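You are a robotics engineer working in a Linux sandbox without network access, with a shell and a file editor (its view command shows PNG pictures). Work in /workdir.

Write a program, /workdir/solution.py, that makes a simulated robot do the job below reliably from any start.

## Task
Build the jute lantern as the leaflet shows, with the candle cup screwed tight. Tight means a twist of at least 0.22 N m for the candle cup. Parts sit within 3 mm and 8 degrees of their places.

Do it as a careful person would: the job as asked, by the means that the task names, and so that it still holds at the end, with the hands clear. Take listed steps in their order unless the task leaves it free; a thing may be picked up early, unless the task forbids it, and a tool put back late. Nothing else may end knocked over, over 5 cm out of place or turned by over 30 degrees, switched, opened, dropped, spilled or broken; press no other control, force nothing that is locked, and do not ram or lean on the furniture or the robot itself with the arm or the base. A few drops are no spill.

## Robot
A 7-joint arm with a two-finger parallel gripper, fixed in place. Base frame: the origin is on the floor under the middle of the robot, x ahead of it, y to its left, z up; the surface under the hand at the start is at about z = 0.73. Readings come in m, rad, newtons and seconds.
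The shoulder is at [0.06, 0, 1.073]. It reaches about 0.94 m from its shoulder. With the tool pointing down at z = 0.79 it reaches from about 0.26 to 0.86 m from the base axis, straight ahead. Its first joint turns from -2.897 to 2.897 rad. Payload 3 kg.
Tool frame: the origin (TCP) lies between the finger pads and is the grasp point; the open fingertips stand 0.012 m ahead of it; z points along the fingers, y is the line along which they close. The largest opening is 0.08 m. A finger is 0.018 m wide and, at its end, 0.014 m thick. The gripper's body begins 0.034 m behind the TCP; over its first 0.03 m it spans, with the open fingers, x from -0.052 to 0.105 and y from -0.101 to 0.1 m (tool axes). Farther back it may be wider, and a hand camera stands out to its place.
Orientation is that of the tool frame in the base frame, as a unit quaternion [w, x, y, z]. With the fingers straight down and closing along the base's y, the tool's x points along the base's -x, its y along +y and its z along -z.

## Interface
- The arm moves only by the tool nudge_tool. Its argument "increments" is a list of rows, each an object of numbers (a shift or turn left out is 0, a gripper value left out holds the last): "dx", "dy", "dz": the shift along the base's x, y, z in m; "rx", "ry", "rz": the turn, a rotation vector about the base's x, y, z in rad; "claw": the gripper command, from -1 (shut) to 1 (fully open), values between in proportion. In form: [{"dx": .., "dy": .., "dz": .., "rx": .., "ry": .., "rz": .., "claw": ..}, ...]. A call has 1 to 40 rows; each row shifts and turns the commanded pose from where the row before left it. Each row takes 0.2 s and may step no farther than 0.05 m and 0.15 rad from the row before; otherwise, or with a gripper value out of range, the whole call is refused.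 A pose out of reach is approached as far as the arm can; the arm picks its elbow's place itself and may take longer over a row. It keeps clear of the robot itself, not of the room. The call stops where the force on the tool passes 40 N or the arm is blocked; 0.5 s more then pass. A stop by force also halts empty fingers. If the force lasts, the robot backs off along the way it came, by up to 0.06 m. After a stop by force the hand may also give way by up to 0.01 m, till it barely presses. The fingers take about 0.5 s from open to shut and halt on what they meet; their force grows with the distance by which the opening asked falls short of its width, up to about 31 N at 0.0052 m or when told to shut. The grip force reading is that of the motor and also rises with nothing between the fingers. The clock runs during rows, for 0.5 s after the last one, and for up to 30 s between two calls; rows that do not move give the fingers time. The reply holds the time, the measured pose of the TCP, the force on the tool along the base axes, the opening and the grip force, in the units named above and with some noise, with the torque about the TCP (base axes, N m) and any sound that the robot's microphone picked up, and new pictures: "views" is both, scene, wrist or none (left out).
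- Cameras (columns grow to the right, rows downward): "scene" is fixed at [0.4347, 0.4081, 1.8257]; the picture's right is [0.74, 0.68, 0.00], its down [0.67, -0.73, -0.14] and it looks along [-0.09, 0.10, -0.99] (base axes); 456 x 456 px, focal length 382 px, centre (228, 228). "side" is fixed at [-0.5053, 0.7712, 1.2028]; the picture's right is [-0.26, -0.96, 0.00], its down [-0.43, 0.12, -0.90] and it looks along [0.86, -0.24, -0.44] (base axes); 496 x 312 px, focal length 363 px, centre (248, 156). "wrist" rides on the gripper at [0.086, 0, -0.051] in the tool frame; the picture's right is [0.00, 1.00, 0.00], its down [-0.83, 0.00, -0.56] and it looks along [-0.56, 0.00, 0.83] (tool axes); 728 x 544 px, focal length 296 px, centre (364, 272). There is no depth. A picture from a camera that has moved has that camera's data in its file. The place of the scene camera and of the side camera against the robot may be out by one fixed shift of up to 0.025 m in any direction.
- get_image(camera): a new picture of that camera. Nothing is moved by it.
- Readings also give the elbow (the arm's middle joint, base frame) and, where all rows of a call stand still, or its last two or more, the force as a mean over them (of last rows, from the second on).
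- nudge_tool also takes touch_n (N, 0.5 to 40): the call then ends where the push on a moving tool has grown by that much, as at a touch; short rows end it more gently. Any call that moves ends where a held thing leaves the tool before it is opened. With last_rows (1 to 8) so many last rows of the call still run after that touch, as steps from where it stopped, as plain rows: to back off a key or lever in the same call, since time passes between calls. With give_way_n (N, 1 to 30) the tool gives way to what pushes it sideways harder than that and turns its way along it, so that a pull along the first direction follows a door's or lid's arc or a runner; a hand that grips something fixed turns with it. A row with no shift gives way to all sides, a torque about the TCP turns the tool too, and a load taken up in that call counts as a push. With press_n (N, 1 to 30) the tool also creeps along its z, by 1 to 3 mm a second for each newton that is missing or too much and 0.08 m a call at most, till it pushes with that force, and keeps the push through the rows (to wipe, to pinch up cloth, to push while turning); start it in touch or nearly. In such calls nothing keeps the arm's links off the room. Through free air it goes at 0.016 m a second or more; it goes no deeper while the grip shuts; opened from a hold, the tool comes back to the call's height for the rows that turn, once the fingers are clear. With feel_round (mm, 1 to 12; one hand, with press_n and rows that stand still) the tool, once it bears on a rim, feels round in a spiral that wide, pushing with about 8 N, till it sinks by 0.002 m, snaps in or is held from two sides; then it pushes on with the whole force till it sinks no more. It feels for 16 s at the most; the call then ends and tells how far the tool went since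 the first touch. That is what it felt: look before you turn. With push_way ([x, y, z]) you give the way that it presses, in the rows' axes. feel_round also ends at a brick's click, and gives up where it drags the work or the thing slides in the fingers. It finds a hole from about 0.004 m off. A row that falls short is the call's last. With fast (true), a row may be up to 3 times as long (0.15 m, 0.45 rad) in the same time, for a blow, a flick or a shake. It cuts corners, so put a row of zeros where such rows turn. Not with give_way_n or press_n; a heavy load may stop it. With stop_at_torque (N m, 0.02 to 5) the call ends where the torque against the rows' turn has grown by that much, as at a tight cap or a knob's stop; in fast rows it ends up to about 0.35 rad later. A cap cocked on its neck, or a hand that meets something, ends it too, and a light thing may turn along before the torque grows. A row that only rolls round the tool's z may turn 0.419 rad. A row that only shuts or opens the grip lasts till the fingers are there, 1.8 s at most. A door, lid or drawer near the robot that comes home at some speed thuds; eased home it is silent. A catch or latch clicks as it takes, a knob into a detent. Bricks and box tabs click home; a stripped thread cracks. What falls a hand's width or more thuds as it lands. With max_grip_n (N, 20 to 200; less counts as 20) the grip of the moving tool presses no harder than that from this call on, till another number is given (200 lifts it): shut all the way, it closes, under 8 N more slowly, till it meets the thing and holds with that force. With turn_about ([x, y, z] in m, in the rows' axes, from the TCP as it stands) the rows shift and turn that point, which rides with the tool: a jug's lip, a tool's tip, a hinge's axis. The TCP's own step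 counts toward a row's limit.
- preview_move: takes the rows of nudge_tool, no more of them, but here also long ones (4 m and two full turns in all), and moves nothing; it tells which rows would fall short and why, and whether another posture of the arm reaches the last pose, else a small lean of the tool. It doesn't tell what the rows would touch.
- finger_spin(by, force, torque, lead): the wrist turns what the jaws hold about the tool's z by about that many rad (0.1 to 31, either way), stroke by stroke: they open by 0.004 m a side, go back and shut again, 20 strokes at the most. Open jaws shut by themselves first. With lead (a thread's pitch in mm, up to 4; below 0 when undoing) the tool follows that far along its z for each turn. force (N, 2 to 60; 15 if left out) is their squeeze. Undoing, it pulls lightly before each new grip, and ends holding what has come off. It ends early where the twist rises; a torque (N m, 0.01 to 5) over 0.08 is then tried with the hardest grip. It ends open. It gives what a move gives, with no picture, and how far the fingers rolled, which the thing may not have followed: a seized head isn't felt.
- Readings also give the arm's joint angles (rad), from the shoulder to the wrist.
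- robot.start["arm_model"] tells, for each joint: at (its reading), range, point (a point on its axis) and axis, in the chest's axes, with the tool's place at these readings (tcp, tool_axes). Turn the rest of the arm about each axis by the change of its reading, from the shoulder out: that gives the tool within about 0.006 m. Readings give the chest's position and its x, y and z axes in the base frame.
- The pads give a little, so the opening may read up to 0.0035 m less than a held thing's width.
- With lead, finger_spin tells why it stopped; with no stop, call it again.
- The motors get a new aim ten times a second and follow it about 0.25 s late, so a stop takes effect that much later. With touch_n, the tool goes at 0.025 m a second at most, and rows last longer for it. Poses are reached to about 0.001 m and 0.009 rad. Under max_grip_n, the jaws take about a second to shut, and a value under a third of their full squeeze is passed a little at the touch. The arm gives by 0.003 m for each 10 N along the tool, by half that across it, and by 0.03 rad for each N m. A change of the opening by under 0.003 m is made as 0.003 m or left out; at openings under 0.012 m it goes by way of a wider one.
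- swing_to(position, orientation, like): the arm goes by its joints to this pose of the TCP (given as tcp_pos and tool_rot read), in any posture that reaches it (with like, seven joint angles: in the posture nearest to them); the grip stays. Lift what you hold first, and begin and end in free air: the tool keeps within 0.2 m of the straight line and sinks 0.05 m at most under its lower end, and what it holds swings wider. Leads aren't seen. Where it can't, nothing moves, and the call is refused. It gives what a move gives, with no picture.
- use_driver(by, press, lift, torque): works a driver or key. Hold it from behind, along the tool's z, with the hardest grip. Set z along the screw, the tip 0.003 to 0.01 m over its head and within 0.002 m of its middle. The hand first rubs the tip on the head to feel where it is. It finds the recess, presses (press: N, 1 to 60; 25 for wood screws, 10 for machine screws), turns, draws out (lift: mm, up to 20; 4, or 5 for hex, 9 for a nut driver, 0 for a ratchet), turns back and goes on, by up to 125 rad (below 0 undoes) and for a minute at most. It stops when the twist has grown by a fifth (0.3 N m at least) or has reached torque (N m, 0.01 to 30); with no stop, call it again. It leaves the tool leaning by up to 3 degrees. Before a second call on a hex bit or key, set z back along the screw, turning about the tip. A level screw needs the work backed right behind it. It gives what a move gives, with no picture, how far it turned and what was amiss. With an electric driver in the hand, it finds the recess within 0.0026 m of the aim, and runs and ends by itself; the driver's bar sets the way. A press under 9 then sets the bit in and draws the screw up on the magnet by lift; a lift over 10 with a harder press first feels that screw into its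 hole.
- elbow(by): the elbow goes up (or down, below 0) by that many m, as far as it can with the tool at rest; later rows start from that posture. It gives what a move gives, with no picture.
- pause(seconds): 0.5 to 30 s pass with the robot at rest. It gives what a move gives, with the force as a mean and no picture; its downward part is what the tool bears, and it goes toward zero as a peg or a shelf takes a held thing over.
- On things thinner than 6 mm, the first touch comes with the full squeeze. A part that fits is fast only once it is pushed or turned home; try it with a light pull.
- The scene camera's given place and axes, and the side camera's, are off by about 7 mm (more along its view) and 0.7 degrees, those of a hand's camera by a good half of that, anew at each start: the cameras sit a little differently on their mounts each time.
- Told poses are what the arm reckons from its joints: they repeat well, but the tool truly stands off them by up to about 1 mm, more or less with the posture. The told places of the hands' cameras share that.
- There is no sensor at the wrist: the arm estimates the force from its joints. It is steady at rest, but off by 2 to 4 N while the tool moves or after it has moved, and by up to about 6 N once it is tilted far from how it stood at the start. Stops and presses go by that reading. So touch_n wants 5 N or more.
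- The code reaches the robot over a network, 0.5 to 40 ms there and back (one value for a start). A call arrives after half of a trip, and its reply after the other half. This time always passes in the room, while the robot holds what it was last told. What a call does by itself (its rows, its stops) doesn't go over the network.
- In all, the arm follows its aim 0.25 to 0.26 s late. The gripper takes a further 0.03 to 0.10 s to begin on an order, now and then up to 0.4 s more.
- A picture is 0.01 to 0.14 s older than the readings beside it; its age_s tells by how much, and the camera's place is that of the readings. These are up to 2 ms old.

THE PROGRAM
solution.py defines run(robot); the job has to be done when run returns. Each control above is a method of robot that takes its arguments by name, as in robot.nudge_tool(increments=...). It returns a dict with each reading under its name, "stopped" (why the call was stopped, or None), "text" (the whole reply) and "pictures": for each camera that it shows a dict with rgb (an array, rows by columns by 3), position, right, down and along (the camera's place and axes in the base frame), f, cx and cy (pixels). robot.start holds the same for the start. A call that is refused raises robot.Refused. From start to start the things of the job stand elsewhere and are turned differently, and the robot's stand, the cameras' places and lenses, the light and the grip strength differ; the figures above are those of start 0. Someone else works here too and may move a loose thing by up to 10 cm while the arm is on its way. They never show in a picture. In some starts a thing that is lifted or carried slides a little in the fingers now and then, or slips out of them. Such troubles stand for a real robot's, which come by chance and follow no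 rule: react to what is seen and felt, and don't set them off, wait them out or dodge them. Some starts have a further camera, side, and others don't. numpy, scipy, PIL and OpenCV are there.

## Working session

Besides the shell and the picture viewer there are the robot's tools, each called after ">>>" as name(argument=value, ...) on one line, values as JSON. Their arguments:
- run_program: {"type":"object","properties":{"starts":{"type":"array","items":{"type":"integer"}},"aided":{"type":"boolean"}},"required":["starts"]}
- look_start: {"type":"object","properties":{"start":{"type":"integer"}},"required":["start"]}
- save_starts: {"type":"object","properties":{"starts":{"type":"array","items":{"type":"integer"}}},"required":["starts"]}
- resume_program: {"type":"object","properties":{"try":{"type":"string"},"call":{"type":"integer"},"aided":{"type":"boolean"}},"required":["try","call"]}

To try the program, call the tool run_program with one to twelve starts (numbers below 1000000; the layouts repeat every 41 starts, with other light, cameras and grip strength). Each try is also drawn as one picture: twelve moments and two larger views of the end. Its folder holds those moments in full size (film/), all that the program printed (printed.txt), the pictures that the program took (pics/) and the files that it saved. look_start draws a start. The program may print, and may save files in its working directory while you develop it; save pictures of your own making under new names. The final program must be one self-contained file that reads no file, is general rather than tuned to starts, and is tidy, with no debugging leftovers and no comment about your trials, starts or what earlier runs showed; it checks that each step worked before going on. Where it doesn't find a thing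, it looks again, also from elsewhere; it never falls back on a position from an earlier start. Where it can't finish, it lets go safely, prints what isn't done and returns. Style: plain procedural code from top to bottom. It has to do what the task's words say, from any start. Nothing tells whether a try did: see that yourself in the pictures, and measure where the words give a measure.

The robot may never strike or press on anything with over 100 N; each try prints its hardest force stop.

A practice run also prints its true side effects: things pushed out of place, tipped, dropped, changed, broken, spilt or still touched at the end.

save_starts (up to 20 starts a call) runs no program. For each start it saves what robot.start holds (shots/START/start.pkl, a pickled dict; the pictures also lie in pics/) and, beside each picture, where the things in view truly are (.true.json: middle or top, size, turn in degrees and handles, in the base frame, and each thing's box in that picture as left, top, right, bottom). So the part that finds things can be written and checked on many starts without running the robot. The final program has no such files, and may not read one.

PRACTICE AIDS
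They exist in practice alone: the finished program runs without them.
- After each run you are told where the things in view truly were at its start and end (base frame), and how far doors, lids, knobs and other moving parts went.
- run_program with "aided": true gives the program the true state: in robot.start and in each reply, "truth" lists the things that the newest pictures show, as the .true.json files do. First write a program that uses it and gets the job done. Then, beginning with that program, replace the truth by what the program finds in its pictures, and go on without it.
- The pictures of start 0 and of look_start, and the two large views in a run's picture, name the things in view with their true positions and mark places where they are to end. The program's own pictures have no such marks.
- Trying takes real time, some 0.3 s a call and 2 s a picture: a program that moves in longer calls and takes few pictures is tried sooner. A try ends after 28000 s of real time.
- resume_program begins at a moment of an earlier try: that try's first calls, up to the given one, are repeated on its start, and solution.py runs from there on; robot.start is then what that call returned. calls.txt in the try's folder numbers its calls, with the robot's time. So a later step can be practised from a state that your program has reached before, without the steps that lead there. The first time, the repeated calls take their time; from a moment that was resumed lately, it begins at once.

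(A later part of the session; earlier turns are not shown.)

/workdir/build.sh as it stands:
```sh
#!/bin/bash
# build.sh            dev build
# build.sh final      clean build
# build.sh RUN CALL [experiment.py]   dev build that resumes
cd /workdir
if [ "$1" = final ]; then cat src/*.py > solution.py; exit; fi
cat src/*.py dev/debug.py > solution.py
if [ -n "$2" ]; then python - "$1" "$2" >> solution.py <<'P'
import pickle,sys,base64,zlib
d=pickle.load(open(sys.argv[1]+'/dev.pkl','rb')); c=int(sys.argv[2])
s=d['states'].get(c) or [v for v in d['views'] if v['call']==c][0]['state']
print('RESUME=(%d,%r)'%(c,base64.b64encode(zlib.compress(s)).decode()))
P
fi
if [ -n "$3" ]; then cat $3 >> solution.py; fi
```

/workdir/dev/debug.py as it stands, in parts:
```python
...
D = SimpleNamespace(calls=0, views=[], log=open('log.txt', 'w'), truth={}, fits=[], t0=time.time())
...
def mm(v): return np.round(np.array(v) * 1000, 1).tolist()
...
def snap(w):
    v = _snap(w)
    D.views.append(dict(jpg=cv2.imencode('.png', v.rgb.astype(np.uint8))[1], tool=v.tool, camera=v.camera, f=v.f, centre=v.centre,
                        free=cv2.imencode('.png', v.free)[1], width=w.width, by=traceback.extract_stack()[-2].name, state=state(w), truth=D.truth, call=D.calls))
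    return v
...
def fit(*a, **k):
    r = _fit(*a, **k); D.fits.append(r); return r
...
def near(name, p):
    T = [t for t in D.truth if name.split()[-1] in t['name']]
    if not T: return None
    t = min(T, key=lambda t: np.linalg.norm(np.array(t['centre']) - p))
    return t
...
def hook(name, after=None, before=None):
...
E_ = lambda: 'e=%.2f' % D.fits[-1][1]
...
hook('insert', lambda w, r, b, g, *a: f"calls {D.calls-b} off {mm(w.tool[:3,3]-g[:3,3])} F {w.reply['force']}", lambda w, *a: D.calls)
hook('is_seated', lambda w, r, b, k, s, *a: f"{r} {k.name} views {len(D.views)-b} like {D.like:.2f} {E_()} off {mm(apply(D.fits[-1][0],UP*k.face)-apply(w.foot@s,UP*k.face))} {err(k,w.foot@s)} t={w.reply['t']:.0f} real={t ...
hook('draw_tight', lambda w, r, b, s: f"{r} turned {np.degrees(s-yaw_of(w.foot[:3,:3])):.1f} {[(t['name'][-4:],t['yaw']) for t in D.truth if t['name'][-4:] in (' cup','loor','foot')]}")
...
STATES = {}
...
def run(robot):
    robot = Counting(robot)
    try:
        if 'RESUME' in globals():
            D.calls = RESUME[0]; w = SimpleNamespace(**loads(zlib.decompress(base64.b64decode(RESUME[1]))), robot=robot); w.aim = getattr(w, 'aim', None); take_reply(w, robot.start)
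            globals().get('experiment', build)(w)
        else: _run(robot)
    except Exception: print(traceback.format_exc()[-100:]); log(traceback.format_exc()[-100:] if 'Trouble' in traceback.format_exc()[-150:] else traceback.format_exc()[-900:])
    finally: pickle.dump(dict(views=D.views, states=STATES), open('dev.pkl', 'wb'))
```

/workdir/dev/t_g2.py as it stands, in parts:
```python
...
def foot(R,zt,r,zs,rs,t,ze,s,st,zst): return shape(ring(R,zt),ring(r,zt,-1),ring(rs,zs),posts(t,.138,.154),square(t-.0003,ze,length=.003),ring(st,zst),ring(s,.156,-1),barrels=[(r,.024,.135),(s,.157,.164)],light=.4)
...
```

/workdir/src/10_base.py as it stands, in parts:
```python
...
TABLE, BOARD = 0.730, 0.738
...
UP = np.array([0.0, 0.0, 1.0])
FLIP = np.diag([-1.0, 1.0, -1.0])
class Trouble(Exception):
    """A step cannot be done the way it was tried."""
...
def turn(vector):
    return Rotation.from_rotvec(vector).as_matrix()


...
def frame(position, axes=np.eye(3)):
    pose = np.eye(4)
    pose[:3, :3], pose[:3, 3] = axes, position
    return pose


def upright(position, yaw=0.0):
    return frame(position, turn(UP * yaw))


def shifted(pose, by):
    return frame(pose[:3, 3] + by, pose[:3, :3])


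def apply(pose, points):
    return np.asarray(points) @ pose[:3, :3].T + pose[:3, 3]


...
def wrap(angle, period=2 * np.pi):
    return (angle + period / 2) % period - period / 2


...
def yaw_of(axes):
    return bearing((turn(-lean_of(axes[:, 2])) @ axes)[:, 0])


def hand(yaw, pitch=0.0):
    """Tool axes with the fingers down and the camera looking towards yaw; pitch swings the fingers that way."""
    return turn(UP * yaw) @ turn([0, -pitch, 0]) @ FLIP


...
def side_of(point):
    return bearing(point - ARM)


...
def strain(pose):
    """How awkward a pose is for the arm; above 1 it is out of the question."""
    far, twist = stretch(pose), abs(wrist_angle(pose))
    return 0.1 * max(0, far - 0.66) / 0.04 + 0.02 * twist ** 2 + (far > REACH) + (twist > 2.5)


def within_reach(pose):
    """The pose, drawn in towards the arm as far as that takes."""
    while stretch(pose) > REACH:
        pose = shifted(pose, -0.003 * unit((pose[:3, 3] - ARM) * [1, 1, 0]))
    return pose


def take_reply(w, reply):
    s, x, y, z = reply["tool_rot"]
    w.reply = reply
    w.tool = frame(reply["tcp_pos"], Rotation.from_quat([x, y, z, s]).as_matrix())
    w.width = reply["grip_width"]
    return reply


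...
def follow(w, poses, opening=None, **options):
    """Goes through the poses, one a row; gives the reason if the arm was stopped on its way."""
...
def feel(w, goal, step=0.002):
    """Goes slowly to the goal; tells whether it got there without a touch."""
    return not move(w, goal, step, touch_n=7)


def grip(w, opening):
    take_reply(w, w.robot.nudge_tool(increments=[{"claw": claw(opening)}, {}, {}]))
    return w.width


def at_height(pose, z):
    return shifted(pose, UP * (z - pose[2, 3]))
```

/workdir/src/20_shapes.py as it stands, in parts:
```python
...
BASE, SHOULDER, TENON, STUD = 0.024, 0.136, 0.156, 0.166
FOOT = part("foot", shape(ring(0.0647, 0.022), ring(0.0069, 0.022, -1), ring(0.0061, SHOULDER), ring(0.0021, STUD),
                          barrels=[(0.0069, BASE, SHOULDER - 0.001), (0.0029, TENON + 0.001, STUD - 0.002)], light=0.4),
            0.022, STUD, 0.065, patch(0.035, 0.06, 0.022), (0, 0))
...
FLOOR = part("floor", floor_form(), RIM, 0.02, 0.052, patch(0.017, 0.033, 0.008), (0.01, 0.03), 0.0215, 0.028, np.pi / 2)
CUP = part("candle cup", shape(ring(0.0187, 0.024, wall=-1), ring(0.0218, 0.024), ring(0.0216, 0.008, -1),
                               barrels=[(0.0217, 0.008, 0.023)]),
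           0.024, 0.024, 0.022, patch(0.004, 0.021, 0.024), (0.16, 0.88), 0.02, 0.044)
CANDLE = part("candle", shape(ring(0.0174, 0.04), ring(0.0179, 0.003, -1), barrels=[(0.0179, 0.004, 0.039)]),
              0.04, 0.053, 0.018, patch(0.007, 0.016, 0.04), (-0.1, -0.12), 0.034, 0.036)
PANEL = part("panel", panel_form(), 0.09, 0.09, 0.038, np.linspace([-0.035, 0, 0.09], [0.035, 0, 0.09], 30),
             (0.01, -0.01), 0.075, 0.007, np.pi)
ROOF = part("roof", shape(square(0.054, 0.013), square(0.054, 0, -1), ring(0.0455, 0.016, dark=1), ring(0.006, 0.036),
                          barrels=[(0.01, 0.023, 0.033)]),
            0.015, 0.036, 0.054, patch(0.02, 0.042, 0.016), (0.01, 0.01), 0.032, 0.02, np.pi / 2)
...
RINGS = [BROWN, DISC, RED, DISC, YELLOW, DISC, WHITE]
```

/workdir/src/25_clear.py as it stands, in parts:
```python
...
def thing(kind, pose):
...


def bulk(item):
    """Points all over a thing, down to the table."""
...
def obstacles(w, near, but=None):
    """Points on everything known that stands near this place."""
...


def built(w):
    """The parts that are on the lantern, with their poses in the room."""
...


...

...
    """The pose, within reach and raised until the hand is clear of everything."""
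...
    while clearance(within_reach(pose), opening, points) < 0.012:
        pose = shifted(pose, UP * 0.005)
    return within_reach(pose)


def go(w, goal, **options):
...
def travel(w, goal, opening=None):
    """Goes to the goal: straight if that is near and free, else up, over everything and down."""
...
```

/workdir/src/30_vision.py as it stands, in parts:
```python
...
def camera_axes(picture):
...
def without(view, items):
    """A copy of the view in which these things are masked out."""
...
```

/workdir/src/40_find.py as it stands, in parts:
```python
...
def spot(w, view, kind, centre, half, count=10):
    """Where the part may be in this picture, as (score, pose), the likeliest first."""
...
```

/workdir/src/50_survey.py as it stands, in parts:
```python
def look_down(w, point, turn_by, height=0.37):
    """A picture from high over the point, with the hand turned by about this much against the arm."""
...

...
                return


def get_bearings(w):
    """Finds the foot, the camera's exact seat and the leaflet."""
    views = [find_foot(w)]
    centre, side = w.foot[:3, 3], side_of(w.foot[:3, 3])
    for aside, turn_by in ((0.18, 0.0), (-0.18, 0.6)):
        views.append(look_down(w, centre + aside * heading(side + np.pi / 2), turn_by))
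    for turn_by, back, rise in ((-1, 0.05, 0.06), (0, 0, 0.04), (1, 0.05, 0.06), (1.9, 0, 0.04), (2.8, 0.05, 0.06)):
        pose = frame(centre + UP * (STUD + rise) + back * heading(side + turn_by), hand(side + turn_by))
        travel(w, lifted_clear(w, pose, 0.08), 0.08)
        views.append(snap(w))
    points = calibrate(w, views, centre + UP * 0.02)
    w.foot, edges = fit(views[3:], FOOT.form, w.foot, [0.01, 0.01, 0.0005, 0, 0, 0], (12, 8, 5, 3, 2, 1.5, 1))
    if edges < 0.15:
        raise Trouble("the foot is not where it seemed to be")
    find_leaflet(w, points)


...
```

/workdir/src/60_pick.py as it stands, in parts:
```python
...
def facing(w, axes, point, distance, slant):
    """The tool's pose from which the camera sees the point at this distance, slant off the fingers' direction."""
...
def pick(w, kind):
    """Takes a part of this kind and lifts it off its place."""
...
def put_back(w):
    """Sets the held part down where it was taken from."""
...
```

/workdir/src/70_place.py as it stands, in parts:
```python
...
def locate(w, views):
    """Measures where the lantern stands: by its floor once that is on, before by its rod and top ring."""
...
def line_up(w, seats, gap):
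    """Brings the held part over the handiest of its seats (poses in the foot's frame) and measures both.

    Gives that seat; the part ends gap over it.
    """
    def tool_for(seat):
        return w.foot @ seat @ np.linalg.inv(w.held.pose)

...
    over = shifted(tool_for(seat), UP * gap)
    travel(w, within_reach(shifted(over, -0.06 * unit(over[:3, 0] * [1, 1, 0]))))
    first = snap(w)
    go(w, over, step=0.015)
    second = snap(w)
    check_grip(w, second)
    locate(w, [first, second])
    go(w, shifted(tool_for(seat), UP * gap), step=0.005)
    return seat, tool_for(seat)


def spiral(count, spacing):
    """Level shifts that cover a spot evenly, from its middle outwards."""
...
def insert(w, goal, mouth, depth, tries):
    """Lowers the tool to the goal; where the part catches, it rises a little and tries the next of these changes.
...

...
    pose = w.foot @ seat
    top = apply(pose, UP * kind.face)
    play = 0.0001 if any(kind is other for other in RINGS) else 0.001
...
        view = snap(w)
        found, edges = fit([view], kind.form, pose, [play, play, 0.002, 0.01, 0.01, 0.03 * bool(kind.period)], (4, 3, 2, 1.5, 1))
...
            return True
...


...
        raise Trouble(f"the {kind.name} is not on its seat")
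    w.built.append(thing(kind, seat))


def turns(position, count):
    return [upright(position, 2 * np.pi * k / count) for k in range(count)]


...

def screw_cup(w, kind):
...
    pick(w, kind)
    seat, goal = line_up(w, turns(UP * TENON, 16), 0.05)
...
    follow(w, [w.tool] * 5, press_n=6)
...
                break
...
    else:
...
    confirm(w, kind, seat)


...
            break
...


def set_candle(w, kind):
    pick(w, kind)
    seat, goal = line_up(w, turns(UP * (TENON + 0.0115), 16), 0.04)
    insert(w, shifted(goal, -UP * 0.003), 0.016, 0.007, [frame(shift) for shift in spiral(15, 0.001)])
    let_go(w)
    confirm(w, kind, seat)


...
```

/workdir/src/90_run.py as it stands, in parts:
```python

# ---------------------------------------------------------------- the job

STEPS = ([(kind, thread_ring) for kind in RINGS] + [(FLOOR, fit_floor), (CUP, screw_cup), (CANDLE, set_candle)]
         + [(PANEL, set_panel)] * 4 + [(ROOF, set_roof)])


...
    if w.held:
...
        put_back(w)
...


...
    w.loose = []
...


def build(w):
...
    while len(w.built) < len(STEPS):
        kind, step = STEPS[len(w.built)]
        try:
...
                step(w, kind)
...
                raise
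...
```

```bash
cd /workdir; python - <<'E'
s=open('src/70_place.py').read()
i=s.index("def screw_cup"); j=s.index("def set_candle")
s=s[:i]+'''def screw_cup(w, kind):
    """Sets the cup on the stud, spins it down till the twist rises, and draws it tight."""
    pick(w, kind)
    seat, goal = line_up(w, turns(UP * TENON, 16), 0.05)
    insert(w, goal, 0.011, 0.0075, [frame(shift) for shift in spiral(12, 0.0012)])
    follow(w, [w.tool] * 5, press_n=6)
    w.held, start = None, yaw_of(w.foot[:3, :3])
    for attempt in range(10):
        reply = take_reply(w, w.robot.finger_spin(by=6.3, force=20, torque=0.3, lead=1.0))
        if "torque asked" in (reply["stopped"] or "") and w.tool[2, 3] < goal[2, 3] + 0.0025:
            if draw_tight(w, start):
                break
        go(w, frame(w.tool[:3, 3], goal[:3, :3]), opening=0.06)
    else:
        raise Trouble("the candle cup does not come tight")
    go(w, shifted(w.tool, UP * 0.035), step=0.01)
    confirm(w, kind, seat)


def draw_tight(w, start):
    """Turns the cup on until the whole lantern turns with it, which takes well over the twist asked for."""
    go(w, frame(w.tool[:3, 3], hand(side_of(w.tool[:3, 3]) + 1.6)), opening=0.06)
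    grip(w, 0.0)
    for _ in range(6):
        follow(w, [frame(w.tool[:3, 3], turn(-UP * 0.05 * k) @ w.tool[:3, :3]) for k in range(1, 6)])
        locate(w, [without(snap(w), [thing(CUP, shifted(w.foot, UP * TENON))])])
        turned = wrap(start - yaw_of(w.foot[:3, :3]))
        if turned > 0.16:
            break
    grip(w, 0.06)
    return turned > 0.09


'''+s[j:]
s=s.replace('''    seat = min(seats, key=lambda seat: strain(tool_for(seat)))
''','''    seat = w.aim = min(seats, key=lambda seat: strain(tool_for(seat)))
''')
i=s.index("def confirm"); j=s.index("def turns")
s=s[:i]+'''def is_seated(w, kind, seat):
    """Looks, from up to three sides, whether the part is on its seat."""
    pose = w.foot @ seat
    top = apply(pose, UP * kind.face)
    play = 0.0001 if any(kind is other for other in RINGS) else 0.001
    for yaw in yaw_of(w.tool[:3, :3] @ FLIP), side_of(top), side_of(top) + 1.6:
        travel(w, lifted_clear(w, facing(w, hand(yaw), top, 0.17, 0.6), 0.08, [thing(kind, pose)]), 0.08)
        view = snap(w)
        found, edges = fit([view], kind.form, pose, [play, play, 0.002, 0.01, 0.01, 0.03 * bool(kind.period)], (4, 3, 2, 1.5, 1))
        if edges * likeness(w, view, kind, found) > 0.15 and np.linalg.norm(apply(found, UP * kind.face) - top) < 0.003:
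            return True
    return False


def confirm(w, kind, seat):
    if not is_seated(w, kind, seat):
        raise Trouble(f"the {kind.name} is not on its seat")
    w.built.append(thing(kind, seat))


'''+s[j:]
s=s.replace("confirm(w, kind, seat, 0.004)","confirm(w, kind, seat)")
open('src/70_place.py','w').write(s)

s=open('src/25_clear.py').read()
s=s.replace('''def lifted_clear(w, pose, opening):
    """The pose, within reach and raised until the hand is clear of everything."""
    points = obstacles(w, pose[:3, 3])''','''def lifted_clear(w, pose, opening, also=()):
    """The pose, within reach and raised until the hand is clear of everything."""
    points = np.concatenate([obstacles(w, pose[:3, 3])] + [bulk(item) for item in also])''')
open('src/25_clear.py','w').write(s)

s=open('src/50_survey.py').read()
s=s.replace('''def get_bearings(w):''','''def find_lantern_again(w):
    """Finds the half-built lantern from above, in case it has been moved."""
    kind, seat = (FLOOR, w.built[len(RINGS)].pose) if len(w.built) > len(RINGS) else (FOOT, np.eye(4))
    for turn_by in (0.8, 2.4):
        view = look_down(w, w.foot[:3, 3], turn_by)
        known = w.foot @ seat
        for score, pose in spot(w, view, kind, known[:3, 3], 0.12)[:1]:
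            if score > 0.25:
                twist = wrap(yaw_of(pose[:3, :3]) - yaw_of(known[:3, :3]), kind.period) if kind.period else 0.0
                w.foot = upright(pose[:3, 3] * [1, 1, 0] + UP * TABLE, yaw_of(w.foot[:3, :3]) + twist)
                return


def get_bearings(w):''')
open('src/50_survey.py','w').write(s)

open('src/90_run.py','w').write('''

# ---------------------------------------------------------------- the job

STEPS = ([(kind, thread_ring) for kind in RINGS] + [(FLOOR, fit_floor), (CUP, screw_cup), (CANDLE, set_candle)]
         + [(PANEL, set_panel)] * 4 + [(ROOF, set_roof)])


def free_hand(w):
    """Sets down what the hand holds, opens it and takes it up out of the way."""
    if w.held:
        feel(w, shifted(w.tool, UP * 0.04))
        put_back(w)
    grip(w, min(0.08, w.width + 0.01))
    feel(w, within_reach(at_height(w.tool, max(w.tool[2, 3] + 0.01, 1.03))), 0.005)


def recover(w, kind):
    """Gets ready for another attempt: everything is looked for afresh, and the part may have reached its seat."""
    aim, w.aim = None if w.held else w.aim, None
    free_hand(w)
    w.loose = []
    find_lantern_again(w)
    if aim is not None and kind is not CUP and is_seated(w, kind, aim):
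        w.built.append(thing(kind, aim))


def build(w):
    """Puts on part after part; a step that goes wrong is tried again."""
    setbacks = 0
    while len(w.built) < len(STEPS):
        kind, step = STEPS[len(w.built)]
        try:
            if setbacks:
                recover(w, kind)
            if STEPS[len(w.built):] and STEPS[len(w.built)][0] is kind:
                step(w, kind)
            setbacks, w.aim = 0, None
        except Trouble as trouble:
            setbacks += 1
            if setbacks > 6:
                raise
            print(f"Trying again, because {trouble}.")


def run(robot):
    w = SimpleNamespace(robot=robot, plan=[kind for kind, _ in STEPS], held=None, aim=None, built=[], loose=[], fixed=[],
                        mistaken=[], leaflet=np.zeros((0, 3)), foot=frame([0, 0, 0]))
    picture = take_reply(w, robot.start)["pictures"]["wrist"]
    w.mount = w.told_mount = np.linalg.inv(w.tool) @ frame(picture["position"], camera_axes(picture))
    try:
        get_bearings(w)
        build(w)
        print("The lantern is built.")
    except Trouble as trouble:
        print(f"Giving up, because {trouble}. Not done: {', '.join(kind.name for kind in w.plan[len(w.built):])}.")
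    free_hand(w)
''')
s=open('dev/debug.py').read()
s=s.replace("hook('confirm', lambda w, r, b, k, s, *a: f\"{k.name} {E_()}","hook('is_seated', lambda w, r, b, k, s, *a: f\"{r} {k.name} views {len(D.views)-b} like {D.like:.2f} {E_()}")
s=s.replace("real={time.time()-D.t0:.0f}\")","real={time.time()-D.t0:.0f}\", lambda w, *a: len(D.views))\nhook('draw_tight', lambda w, r, b, s: f\"{r} turned {np.degrees(s-yaw_of(w.foot[:3,:3])):.1f} {[(t['name'][-4:],t['yaw']) for t in D.truth if t['name'][-4:] in (' cup','loor','foot')]}\")\nhook('find_lantern_again', lambda w, r, b: f'{mm(w.foot[:3,3])}')\nhook('put_back', lambda w, r, b: 'ok')")
s=s.replace("def near(name, p):","_like = likeness\ndef likeness(*a):\n    D.like = _like(*a); return D.like\ndef near(name, p):")
s=s.replace("robot=robot); take_reply(w, robot.start)","robot=robot); w.aim = getattr(w, 'aim', None); take_reply(w, robot.start)")
open('dev/debug.py','w').write(s)
E
./build.sh; python -c "import solution"
```

```text
(no output)
```

>>> run_program(starts=[0,2,3,7], aided=true)

```text
start 0: the program ran to its end; ended at 524 s after 213 calls; force stops 0; side effects: none; picture: runs/026_start0/film.png
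truly, at the start (base frame, m): wound drum middle [0.239, 0.776, 0.749], turned 48.0 degrees; walnut disc middle [-0.041, 0.732, 0.743], turned -51.0 degrees; wound drum middle [0.028, 0.759, 0.749], turned 159.0 degrees; walnut disc middle [0.059, 0.654, 0.743], turned -139.0 degrees; wound drum middle [0.181, 0.723, 0.748], turned 85.0 degrees; walnut disc middle [0.122, 0.611, 0.743], turned -121.0 degrees; wound drum middle [0.211, 0.649, 0.747], turned -84.0 degrees; slotted lantern floor middle [0.441, 0.324, 0.748], turned 122.0 degrees; battery candle middle [0.66, 0.203, 0.764], turned 144.0 degrees; wound shade panel middle [0.548, 0.4, 0.783], turned -45.0 degrees; wound shade panel middle [0.583, 0.435, 0.783], turned -45.0 degrees; wound shade panel middle [0.647, 0.301, 0.783], turned -45.0 degrees; wound shade panel middle [0.682, 0.336, 0.783], turned -45.0 degrees; lantern roof middle [0.55, 0.111, 0.755], turned -45.0 degrees; candle cup middle [0.507, 0.237, 0.75], turned -12.0 degrees; shade board middle [0.537, 0.29, 0.739], turned -45.0 degrees
truly, at the end (base frame, m): wound drum middle [0.239, 0.775, 0.749], turned 45.0 degrees; walnut disc middle [-0.041, 0.732, 0.743], turned -51.0 degrees; wound drum middle [0.028, 0.759, 0.749], turned 159.0 degrees; walnut disc middle [0.059, 0.654, 0.743], turned -139.0 degrees; wound drum middle [0.181, 0.723, 0.748], turned 85.0 degrees; walnut disc middle [0.122, 0.611, 0.743], turned -121.0 degrees; wound drum middle [0.211, 0.649, 0.747], turned -84.0 degrees; slotted lantern floor middle [0.441, 0.324, 0.748], turned 122.0 degrees; battery candle middle [0.66, 0.203, 0.764], turned 144.0 degrees; wound shade panel middle [0.548, 0.4, 0.783], turned -45.0 degrees; wound shade panel middle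 [0.583, 0.435, 0.783], turned -45.0 degrees; wound shade panel middle [0.647, 0.301, 0.783], turned -45.0 degrees; wound shade panel middle [0.682, 0.336, 0.783], turned -45.0 degrees; lantern roof middle [0.55, 0.111, 0.755], turned -45.0 degrees; candle cup middle [0.507, 0.237, 0.75], turned -12.0 degrees; leaflet middle [0.463, 0.799, 0.863], turned -47.0 degrees
Trying again, because the fingers did not close on the brown drum.
Trying again, because the fingers did not close on the brown drum.
Trying again, because the fingers did not close on the brown drum.
Trying again, because the fingers did not close on the brown drum.
Trying again, because the fingers did not close on the brown drum.
Trying again, because the fingers did not close on the brown drum.
Giving up, because the fingers did not close on the brown drum. Not done: brown drum, walnut disc, red drum, walnut disc, yellow drum, walnut disc, white drum, floor, candle cup, candle, panel, panel, panel, panel, roof.

start 2: the program ran to its end; ended at 934 s after 515 calls; force stops 2, the hardest at 45 N; side effects: none; picture: runs/026_start2/film.png
truly, at the start (base frame, m): wound drum middle [0.185, 0.751, 0.747], turned -135.0 degrees; walnut disc middle [-0.057, 0.653, 0.743], turned 159.0 degrees; wound drum middle [0.067, 0.634, 0.749], turned -85.0 degrees; walnut disc middle [0.0, 0.596, 0.743], turned 25.0 degrees; wound drum middle [0.17, 0.56, 0.748], turned -65.0 degrees; walnut disc middle [0.035, 0.495, 0.743], turned -47.0 degrees; wound drum middle [0.093, 0.541, 0.747], turned -71.0 degrees; slotted lantern floor middle [0.327, 0.194, 0.748], turned 18.0 degrees; battery candle middle [0.554, 0.155, 0.764], turned -148.0 degrees; wound shade panel middle [0.494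, 0.321, 0.783], turned -49.0 degrees; wound shade panel middle [0.531, 0.354, 0.783], turned -49.0 degrees; wound shade panel middle [0.586, 0.215, 0.783], turned -49.0 degrees; wound shade panel middle [0.624, 0.248, 0.783], turned -49.0 degrees; lantern roof middle [0.459, 0.112, 0.756], turned -145.0 degrees; candle cup middle [0.448, 0.267, 0.75], turned 131.0 degrees; shade board middle [0.476, 0.212, 0.739], turned -49.0 degrees
truly, at the end (base frame, m): wound drum middle [0.279, 0.449, 0.765], turned -65.0 degrees; walnut disc middle [0.279, 0.449, 0.843], turned 82.0 degrees; wound drum middle [0.279, 0.448, 0.797], turned -115.0 degrees; walnut disc middle [0.28, 0.449, 0.781], turned -30.0 degrees; wound drum middle [0.279, 0.449, 0.828], turned -97.0 degrees; walnut disc middle [0.279, 0.449, 0.813], turned -80.0 degrees; wound drum middle [0.279, 0.448, 0.857], turned -104.0 degrees; slotted lantern floor middle [0.279, 0.448, 0.876], turned 34.0 degrees; battery candle middle [0.279, 0.449, 0.924], turned -91.0 degrees; wound shade panel middle [0.313, 0.471, 0.917], turned -56.0 degrees; wound shade panel middle [0.304, 0.413, 0.917], turned -146.0 degrees; wound shade panel middle [0.244, 0.425, 0.917], turned -55.0 degrees; wound shade panel middle [0.255, 0.484, 0.917], turned -146.0 degrees; lantern roof middle [0.279, 0.449, 0.97], turned -56.0 degrees; candle cup middle [0.279, 0.448, 0.898], turned 60.0 degrees; lantern foot middle [0.279, 0.448, 0.813], turned -55.0 degrees
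Trying again, because the brown drum is not where it was seen.
The lantern is built.

start 3: the program ran to its end; ended at 1892 s after 755 calls; force stops 0; side effects: none; picture: runs/026_start3/film.png
truly, at the start (base frame, m): wound drum middle [0.283, 0.632, 0.749], turned 68.0 degrees; walnut disc middle [-0.066, 0.667, 0.743], turned 173.0 degrees; wound drum middle [0.023, 0.7, 0.749], turned -43.0 degrees; walnut disc middle [0.13, 0.561, 0.743], turned 4.0 degrees; wound drum middle [0.076, 0.759, 0.748], turned -43.0 degrees; walnut disc middle [0.08, 0.524, 0.743], turned -151.0 degrees; wound drum middle [0.077, 0.639, 0.747], turned 11.0 degrees; slotted lantern floor middle [0.392, 0.219, 0.748], turned 145.0 degrees; battery candle middle [0.612, 0.173, 0.764], turned 83.0 degrees; wound shade panel middle [0.519, 0.35, 0.783], turned -45.0 degrees; wound shade panel middle [0.554, 0.385, 0.783], turned -45.0 degrees; wound shade panel middle [0.617, 0.25, 0.783], turned -45.0 degrees; wound shade panel middle [0.653, 0.285, 0.783], turned -45.0 degrees; lantern roof middle [0.512, 0.099, 0.756], turned -151.0 degrees; candle cup middle [0.476, 0.323, 0.75], turned -29.0 degrees; drum board middle [0.089, 0.638, 0.737], turned -43.0 degrees
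truly, at the end (base frame, m): wound drum middle [0.349, 0.451, 0.765], turned 77.0 degrees; walnut disc middle [0.349, 0.451, 0.843], turned 130.0 degrees; wound drum middle [0.349, 0.451, 0.797], turned -41.0 degrees; walnut disc middle [0.349, 0.451, 0.813], turned 49.0 degrees; wound drum middle [0.349, 0.451, 0.828], turned -65.0 degrees; walnut disc middle [0.35, 0.45, 0.781], turned -144.0 degrees; wound drum middle [0.349, 0.451, 0.857], turned -11.0 degrees; slotted lantern floor middle [0.349, 0.451, 0.876], turned 136.0 degrees; battery candle middle [0.612, 0.173, 0.764], turned 83.0 degrees; wound shade panel middle [0.519, 0.35, 0.783], turned -45.0 degrees; wound shade panel middle [0.554, 0.385, 0.783], turned -45.0 degrees; wound shade panel middle [0.617, 0.25, 0.783], turned -45.0 degrees; wound shade panel middle [0.653, 0.285, 0.783], turned -45.0 degrees; lantern roof middle [0.512, 0.099, 0.756], turned -151.0 degrees; candle cup middle [0.35, 0.451, 0.898], turned 125.0 degrees; napkin middle [0.039, 0.879, 0.743], its own corners [[-0.093, 0.807, 0.731], [-0.027, 0.837, 0.73], [0.192, 0.943, 0.731], [0.017, 0.912, 0.74]], 25% lying open
Trying again, because the fingers did not close on the brown drum.
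Trying again, because the fingers touched something beside the walnut disc.
Trying again, because the lantern is not where it was.
Trying again, because the lantern is not where it was.
Trying again, because the candle cup does not come tight.
Trying again, because no candle cup is to be seen.
Trying again, because no candle cup is to be seen.
Trying again, because no candle cup is to be seen.
Trying again, because no candle cup is to be seen.
Trying again, because no candle cup is to be seen.
Giving up, because no candle cup is to be seen. Not done: candle cup, candle, panel, panel, panel, panel, roof.

start 7: the program ran to its end; ended at 1515 s after 591 calls; force stops 0; side effects: none; picture: runs/026_start7/film.png
truly, at the start (base frame, m): wound drum middle [0.285, 0.704, 0.749], turned -45.0 degrees; walnut disc middle [-0.021, 0.693, 0.743], turned -45.0 degrees; wound drum middle [0.021, 0.742, 0.749], turned 102.0 degrees; walnut disc middle [0.083, 0.651, 0.743], turned -13.0 degrees; wound drum middle [0.197, 0.83, 0.748], turned 110.0 degrees; walnut disc middle [0.125, 0.607, 0.743], turned 75.0 degrees; wound drum middle [0.13, 0.696, 0.747], turned 29.0 degrees; slotted lantern floor middle [0.408, 0.267, 0.748], turned -100.0 degrees; battery candle middle [0.705, 0.25, 0.764], turned 11.0 degrees; wound shade panel middle [0.549, 0.403, 0.783], turned -48.0 degrees; wound shade panel middle [0.587, 0.436, 0.783], turned -48.0 degrees; wound shade panel middle [0.643, 0.299, 0.783], turned -48.0 degrees; wound shade panel middle [0.68, 0.332, 0.783], turned -48.0 degrees; lantern roof middle [0.614, 0.17, 0.756], turned -106.0 degrees; candle cup middle [0.467, 0.39, 0.75], turned 32.0 degrees; drum board middle [0.12, 0.707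, 0.737], turned -45.0 degrees
truly, at the end (base frame, m): wound drum middle [0.35, 0.519, 0.765], turned -60.0 degrees; walnut disc middle [0.35, 0.519, 0.843], turned -83.0 degrees; wound drum middle [0.35, 0.52, 0.797], turned 37.0 degrees; walnut disc middle [0.35, 0.52, 0.813], turned -96.0 degrees; wound drum middle [0.35, 0.519, 0.828], turned -24.0 degrees; walnut disc middle [0.35, 0.52, 0.781], turned 38.0 degrees; wound drum middle [0.35, 0.518, 0.857], turned -8.0 degrees; slotted lantern floor middle [0.35, 0.519, 0.876], turned -62.0 degrees; battery candle middle [0.705, 0.25, 0.764], turned 11.0 degrees; wound shade panel middle [0.549, 0.403, 0.783], turned -48.0 degrees; wound shade panel middle [0.587, 0.436, 0.783], turned -48.0 degrees; wound shade panel middle [0.643, 0.299, 0.783], turned -48.0 degrees; wound shade panel middle [0.68, 0.332, 0.783], turned -48.0 degrees; lantern roof middle [0.614, 0.17, 0.756], turned -106.0 degrees; candle cup middle [0.35, 0.519, 0.898], turned -55.0 degrees; drum board middle [0.12, 0.707, 0.737], turned -45.0 degrees
Trying again, because the lantern is not where it was.
Trying again, because no candle cup is to be seen.
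Trying again, because no candle cup is to be seen.
Trying again, because no candle cup is to be seen.
Trying again, because no candle cup is to be seen.
Trying again, because no candle cup is to be seen.
Giving up, because no candle cup is to be seen. Not done: candle cup, candle, panel, panel, panel, panel, roof.
```

```bash
cd /workdir; ls -la --time-style=full-iso runs/026_*/dev.pkl | cut -c30-; echo; head -12 runs/026_start0/log.txt | cut -c1-220; for s in 2 3 7; do echo "#### $s"; grep -E "TROUBLE|HEARD|stop |draw_tight|measure_tenon|finger_spin|get_bear" runs/026_start$s/log.txt | sed "s/{'by.*1.0}//" | cut -c1-170 | head -42; done
```

```text
97525 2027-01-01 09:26:53.076014171 +0000 runs/026_start0/dev.pkl
33682 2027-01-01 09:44:51.804053598 +0000 runs/026_start2/dev.pkl
75568 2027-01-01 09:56:05.100078206 +0000 runs/026_start3/dev.pkl
61498 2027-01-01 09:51:17.040067678 +0000 runs/026_start7/dev.pkl

[20 v8] get_bearings e=0.50 foot [349.9, 519.8, 729.8] mount [-2.6, 1.1, -9.9] depth 43.5 leaflet 972
[20 v8] ===== 0 brown drum
[32 v12] survey floor[441,324] roof[550,113] cup[506,236] red[28,759] yellow[180,723] candle[660,203] white[211,649] brown[239,776] panel[647,300] panel[548,400] panel[683,336] panel[584,436] disc[59,654] disc[-41,732] d
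[37 v14] examine brown drum e=0.73 at [239.1, 775.6, 737.5] lean 0.0 err [0.1, -0.4, -0.5] yaw -0.0 pitch 11 open 0.074 wrist 2.0 room 14.699999809265137
[41 v14]   stop stopped in row 3: the held thing left the tool; the commande [0.2381, 0.7741, 0.7608] [0.7, 2.3, 2.6] 0.0498
[42 v14] TROUBLE in pick the fingers did not close on the brown drum last fit 0.73
[48 v15] find_lantern_again [349.7, 520.0, 730.0]
[48 v15] ===== 0 brown drum
[60 v19] survey floor[442,324] roof[550,113] cup[506,237] red[28,759] yellow[180,723] candle[660,203] white[211,649] brown[239,776] panel[647,300] panel[548,400] panel[682,336] panel[583,435] disc[59,654] disc[122,612] d
[65 v21] examine brown drum e=0.76 at [239.0, 775.6, 737.4] lean 0.0 err [0.0, -0.4, -0.6] yaw -0.0 pitch 11 open 0.074 wrist 2.0 room 14.699999809265137
[69 v21]   stop stopped in row 3: the held thing left the tool; the commande [0.2381, 0.7735, 0.7597] [1.5, 1.4, 1.6] 0.0498
[70 v21] TROUBLE in pick the fingers did not close on the brown drum last fit 0.76
#### 2
[20 v8] get_bearings e=0.39 foot [279.2, 448.3, 729.2] mount [4.1, -3.4, -1.4] depth 44.8 leaflet 1080
[37 v13] TROUBLE in examine the brown drum is not where it was seen last fit 0.03
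[37 v13] TROUBLE in pick the brown drum is not where it was seen last fit 0.03
[80 v23]   stop  [0.2789, 0.4447, 0.8813] [0.1, -0.1, -1.4] 0.057
[250 v60]   stop  [0.279, 0.4481, 0.8688] [-1.4, 0.3, -0.2] 0.0395
[265 v66] measure_tenon yaw 44.6 true -45.0
[288 v71]   stop stopped in row 15: the force on the tool passed its limit at [0.2791, 0.4464, 0.9013] [-1.0, -0.5, 0.2] 0.0275
[290 v71]   stop stopped in row 9: the force on the tool passed its limit at  [0.2789, 0.4464, 0.9005] [-0.4, -0.1, 1.2] 0.0275
[292 v71]   stop  [0.2789, 0.4466, 0.9004] [0.0, -0.4, 1.6] 0.0275
[294 v71]   stop  [0.2791, 0.4478, 0.8959] [-2.5, 3.4, -2.3] 0.0275
[296 v71]   stop  [0.2795, 0.446, 0.8997] [-1.5, 1.0, 0.5] 0.0275
[298 v71]   stop  [0.2793, 0.446, 0.8991] [-1.6, -0.2, 0.2] 0.0275
[300 v71]   stop  [0.2793, 0.4476, 0.8905] [-1.5, 1.7, -1.7] 0.0275
[302 v71]   stop  [0.2792, 0.4474, 0.8904] [0.1, -0.6, 1.0] 0.0275
[304 v71]   stop  [0.2793, 0.4473, 0.8912] [0.2, 0.9, 0.6] 0.0275
[306 v71]   stop  [0.279, 0.4475, 0.8891] [0.9, 1.4, -0.3] 0.0275
[331 v77]   stop  [0.2794, 0.4483, 0.9092] [-1.0, 0.3, 0.8] 0.0437
[333 v77] finger_spin  None [0.2795, 0.4481, 0.9076] 6.301 [ 0.52  0.14  0.59  2.4  -0.14  0.62 -0.72]
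[335 v77] finger_spin  None [0.2791, 0.4488, 0.9069] 6.301 [ 0.51  0.14  0.6   2.4  -0.16  0.62 -0.71]
[337 v77] finger_spin  None [0.2795, 0.4483, 0.9052] 6.301 [ 0.5   0.15  0.61  2.4  -0.16  0.62 -0.71]
[339 v77] finger_spin  None [0.2792, 0.449, 0.9042] 6.301 [ 0.5   0.15  0.61  2.4  -0.16  0.61 -0.7 ]
[341 v77] finger_spin  the twist at the wrist rose to the torque asked for [0.2793, 0.4491, 0.904] 0.855 [ 0.5   0.16  0.61  2.4  -0.16  0.62 -0.7 ]
[356 v83] draw_tight True turned 10.7 [('loor', 35.0), (' cup', 60.0), ('foot', -55.0)]
[380 v89]   stop  [0.2796, 0.4478, 0.9422] [-1.6, 0.6, 1.3] 0.0343
[382 v89]   stop  [0.2794, 0.449, 0.9437] [-0.2, 0.6, 0.1] 0.0343
[384 v89]   stop  [0.2797, 0.4468, 0.932] [-0.3, 1.1, -1.1] 0.0343
[409 v95]   stop  [0.3153, 0.4733, 0.945] [-0.8, 0.2, 1.6] 0.0055
[459 v107]   stop  [0.2548, 0.4833, 0.945] [-0.1, -0.5, 1.2] 0.0055
[484 v113]   stop  [0.3043, 0.4127, 0.9451] [1.4, -0.5, 2.3] 0.0055
[509 v119]   stop  [0.2794, 0.4489, 0.9859] [-1.3, -0.2, -1.9] 0.019
#### 3
[20 v8] get_bearings e=0.50 foot [349.6, 449.1, 729.5] mount [-2.4, -3.7, 5.1] depth 45.4 leaflet 1080
[41 v14]   stop stopped in row 3: the held thing left the tool; the commande [0.2828, 0.632, 0.7586] [-0.9, -1.3, 1.0] 0.0499
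[42 v14] TROUBLE in pick the fingers did not close on the brown drum last fit 0.73
[69 v21]   stop stopped in row 3: the held thing left the tool; the commande [0.2827, 0.6322, 0.7585] [-0.5, -1.7, 2.2] 0.0529
[96 v27]   stop  [0.0798, 0.5247, 0.7574] [-0.9, 1.2, 0.5] 0.0478
[96 v27] TROUBLE in pick the fingers touched something beside the walnut disc last fit 0.66
[282 v69]   stop  [0.3506, 0.4489, 0.8809] [-1.2, -0.2, 0.4] 0.0359
[284 v69]   stop  [0.3496, 0.4502, 0.8805] [0.1, 0.6, 0.7] 0.0359
[286 v69]   stop  [0.3512, 0.447, 0.8812] [-1.1, 1.1, 0.1] 0.0359
[288 v69]   stop  [0.351, 0.4502, 0.8801] [-0.3, -0.7, 0.2] 0.0359
[305 v75] measure_tenon yaw 48.5 true -45.0
[323 v80] TROUBLE in locate the lantern is not where it was last fit 0.17
[327 v80]   stop  [0.3922, 0.2193, 0.759] [-0.6, 0.8, 1.5] 0.0274
[346 v86] measure_tenon yaw 44.4 true -45.0
[378 v95] TROUBLE in locate the lantern is not where it was last fit 0.2
[382 v95]   stop  [0.3929, 0.2196, 0.7583] [-0.3, 0.3, 0.4] 0.0274
[401 v101] measure_tenon yaw 44.4 true -45.0
[463 v116]   stop  [0.3504, 0.447, 0.9121] [0.2, 1.6, -2.0] 0.0423
[465 v116] finger_spin  None [0.3498, 0.4483, 0.9098] 6.301 [ 0.58  0.18  0.39  2.36  0.21  0.51 -1.15]
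[467 v116] finger_spin  None [0.3501, 0.4478, 0.9103] 6.301 [ 0.46  0.19  0.51  2.36  0.17  0.5  -1.12]
[469 v116] finger_spin  None [0.3503, 0.4475, 0.9121] 6.301 [ 0.4   0.19  0.57  2.36  0.13  0.51 -1.08]
[471 v116] finger_spin  it turns too hard, or the strokes slip, at about 0.14 N m [0.353, 0.4466, 0.9218] 4.625 [ 0.47  0.17  0.49  2.34  0.19  0.56 -0.38]
[473 v116] finger_spin  the jaws are shut, and hold nothing [0.3513, 0.4454, 0.9237] 0.0 [ 0.38  0.16  0.59  2.36  0.16  0.55 -1.14]
[475 v116] finger_spin  the jaws are shut, and hold nothing [0.351, 0.446, 0.9243] 0.0 [ 0.38  0.16  0.59  2.36  0.16  0.54 -1.13]
[477 v116] finger_spin  the jaws are shut, and hold nothing [0.351, 0.446, 0.9243] 0.0 [ 0.38  0.16  0.59  2.36  0.16  0.54 -1.13]
[479 v116] finger_spin  the jaws are shut, and hold nothing [0.3512, 0.4459, 0.9243] 0.0 [ 0.38  0.16  0.59  2.36  0.16  0.55 -1.14]
[481 v116] finger_spin  the jaws are shut, and hold nothing [0.3512, 0.4459, 0.9242] 0.0 [ 0.38  0.16  0.59  2.36  0.16  0.55 -1.14]
[483 v116] finger_spin  the jaws are shut, and hold nothing [0.3513, 0.4459, 0.9242] 0.0 [ 0.38  0.16  0.58  2.36  0.15  0.54 -1.13]
[531 v130] TROUBLE in survey no candle cup is to be seen last fit 0.18
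[531 v130] TROUBLE in pick no candle cup is to be seen last fit 0.18
[575 v144] TROUBLE in survey no candle cup is to be seen last fit 0.18
[575 v144] TROUBLE in pick no candle cup is to be seen last fit 0.18
[619 v158] TROUBLE in survey no candle cup is to be seen last fit 0.19
[619 v158] TROUBLE in pick no candle cup is to be seen last fit 0.19
[665 v172] TROUBLE in survey no candle cup is to be seen last fit 0.16
[665 v172] TROUBLE in pick no candle cup is to be seen last fit 0.16
[709 v186] TROUBLE in survey no candle cup is to be seen last fit 0.19
[709 v186] TROUBLE in pick no candle cup is to be seen last fit 0.19
[753 v200] TROUBLE in survey no candle cup is to be seen last fit 0.09
[753 v200] TROUBLE in pick no candle cup is to be seen last fit 0.09
#### 7
[22 v8] get_bearings e=0.50 foot [350.2, 519.7, 729.8] mount [-0.8, 1.3, -9.8] depth 48.3 leaflet 1107
[58 v17] HEARD thud
[173 v41]   stop  [0.3484, 0.5247, 0.8792] [0.1, 0.2, -1.8] 0.0446
[229 v53]   stop  [0.3501, 0.52, 0.8781] [-1.0, 0.5, 0.8] 0.0355
[231 v53]   stop  [0.3504, 0.5205, 0.8801] [0.9, 1.9, 0.3] 0.0355
[248 v59] measure_tenon yaw 43.5 true -45.0
[298 v70]   stop  [0.3507, 0.5207, 0.9148] [0.1, 0.4, 0.6] 0.0424
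[300 v70]   stop  [0.3495, 0.5203, 0.9144] [-1.4, 0.6, -2.3] 0.0424
[302 v70]   stop  [0.3499, 0.5196, 0.9101] [2.1, 2.2, -0.1] 0.0424
[304 v70] finger_spin  None [0.3501, 0.5191, 0.9096] 6.301 [ 0.65  0.38  0.43  2.04 -0.23  0.76 -0.7 ]
[306 v70] finger_spin  None [0.3496, 0.5197, 0.9086] 6.301 [ 0.59  0.39  0.48  2.05 -0.27  0.74 -0.66]
[308 v70] finger_spin  None [0.3499, 0.5198, 0.9073] 6.301 [ 0.56  0.4   0.52  2.05 -0.29  0.75 -0.66]
[310 v70] finger_spin  None [0.35, 0.5195, 0.9062] 6.301 [ 0.55  0.4   0.53  2.05 -0.31  0.75 -0.64]
[312 v70] finger_spin  the twist at the wrist rose to the torque asked for [0.3503, 0.5193, 0.9057] 1.868 [ 0.67  0.38  0.4   2.04 -0.22  0.75  0.15]
[320 v73] TROUBLE in locate the lantern is not where it was last fit 0.19
[320 v73] TROUBLE in draw_tight the lantern is not where it was last fit 0.19
[365 v87] TROUBLE in survey no candle cup is to be seen last fit 0.1
[365 v87] TROUBLE in pick no candle cup is to be seen last fit 0.1
[411 v101] TROUBLE in survey no candle cup is to be seen last fit 0.19
[411 v101] TROUBLE in pick no candle cup is to be seen last fit 0.19
[455 v115] TROUBLE in survey no candle cup is to be seen last fit 0.2
[455 v115] TROUBLE in pick no candle cup is to be seen last fit 0.2
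[499 v129] TROUBLE in survey no candle cup is to be seen last fit 0.19
[499 v129] TROUBLE in pick no candle cup is to be seen last fit 0.19
[543 v143] TROUBLE in survey no candle cup is to be seen last fit 0.19
[543 v143] TROUBLE in pick no candle cup is to be seen last fit 0.19
[589 v157] TROUBLE in survey no candle cup is to be seen last fit 0.19
[589 v157] TROUBLE in pick no candle cup is to be seen last fit 0.19
```

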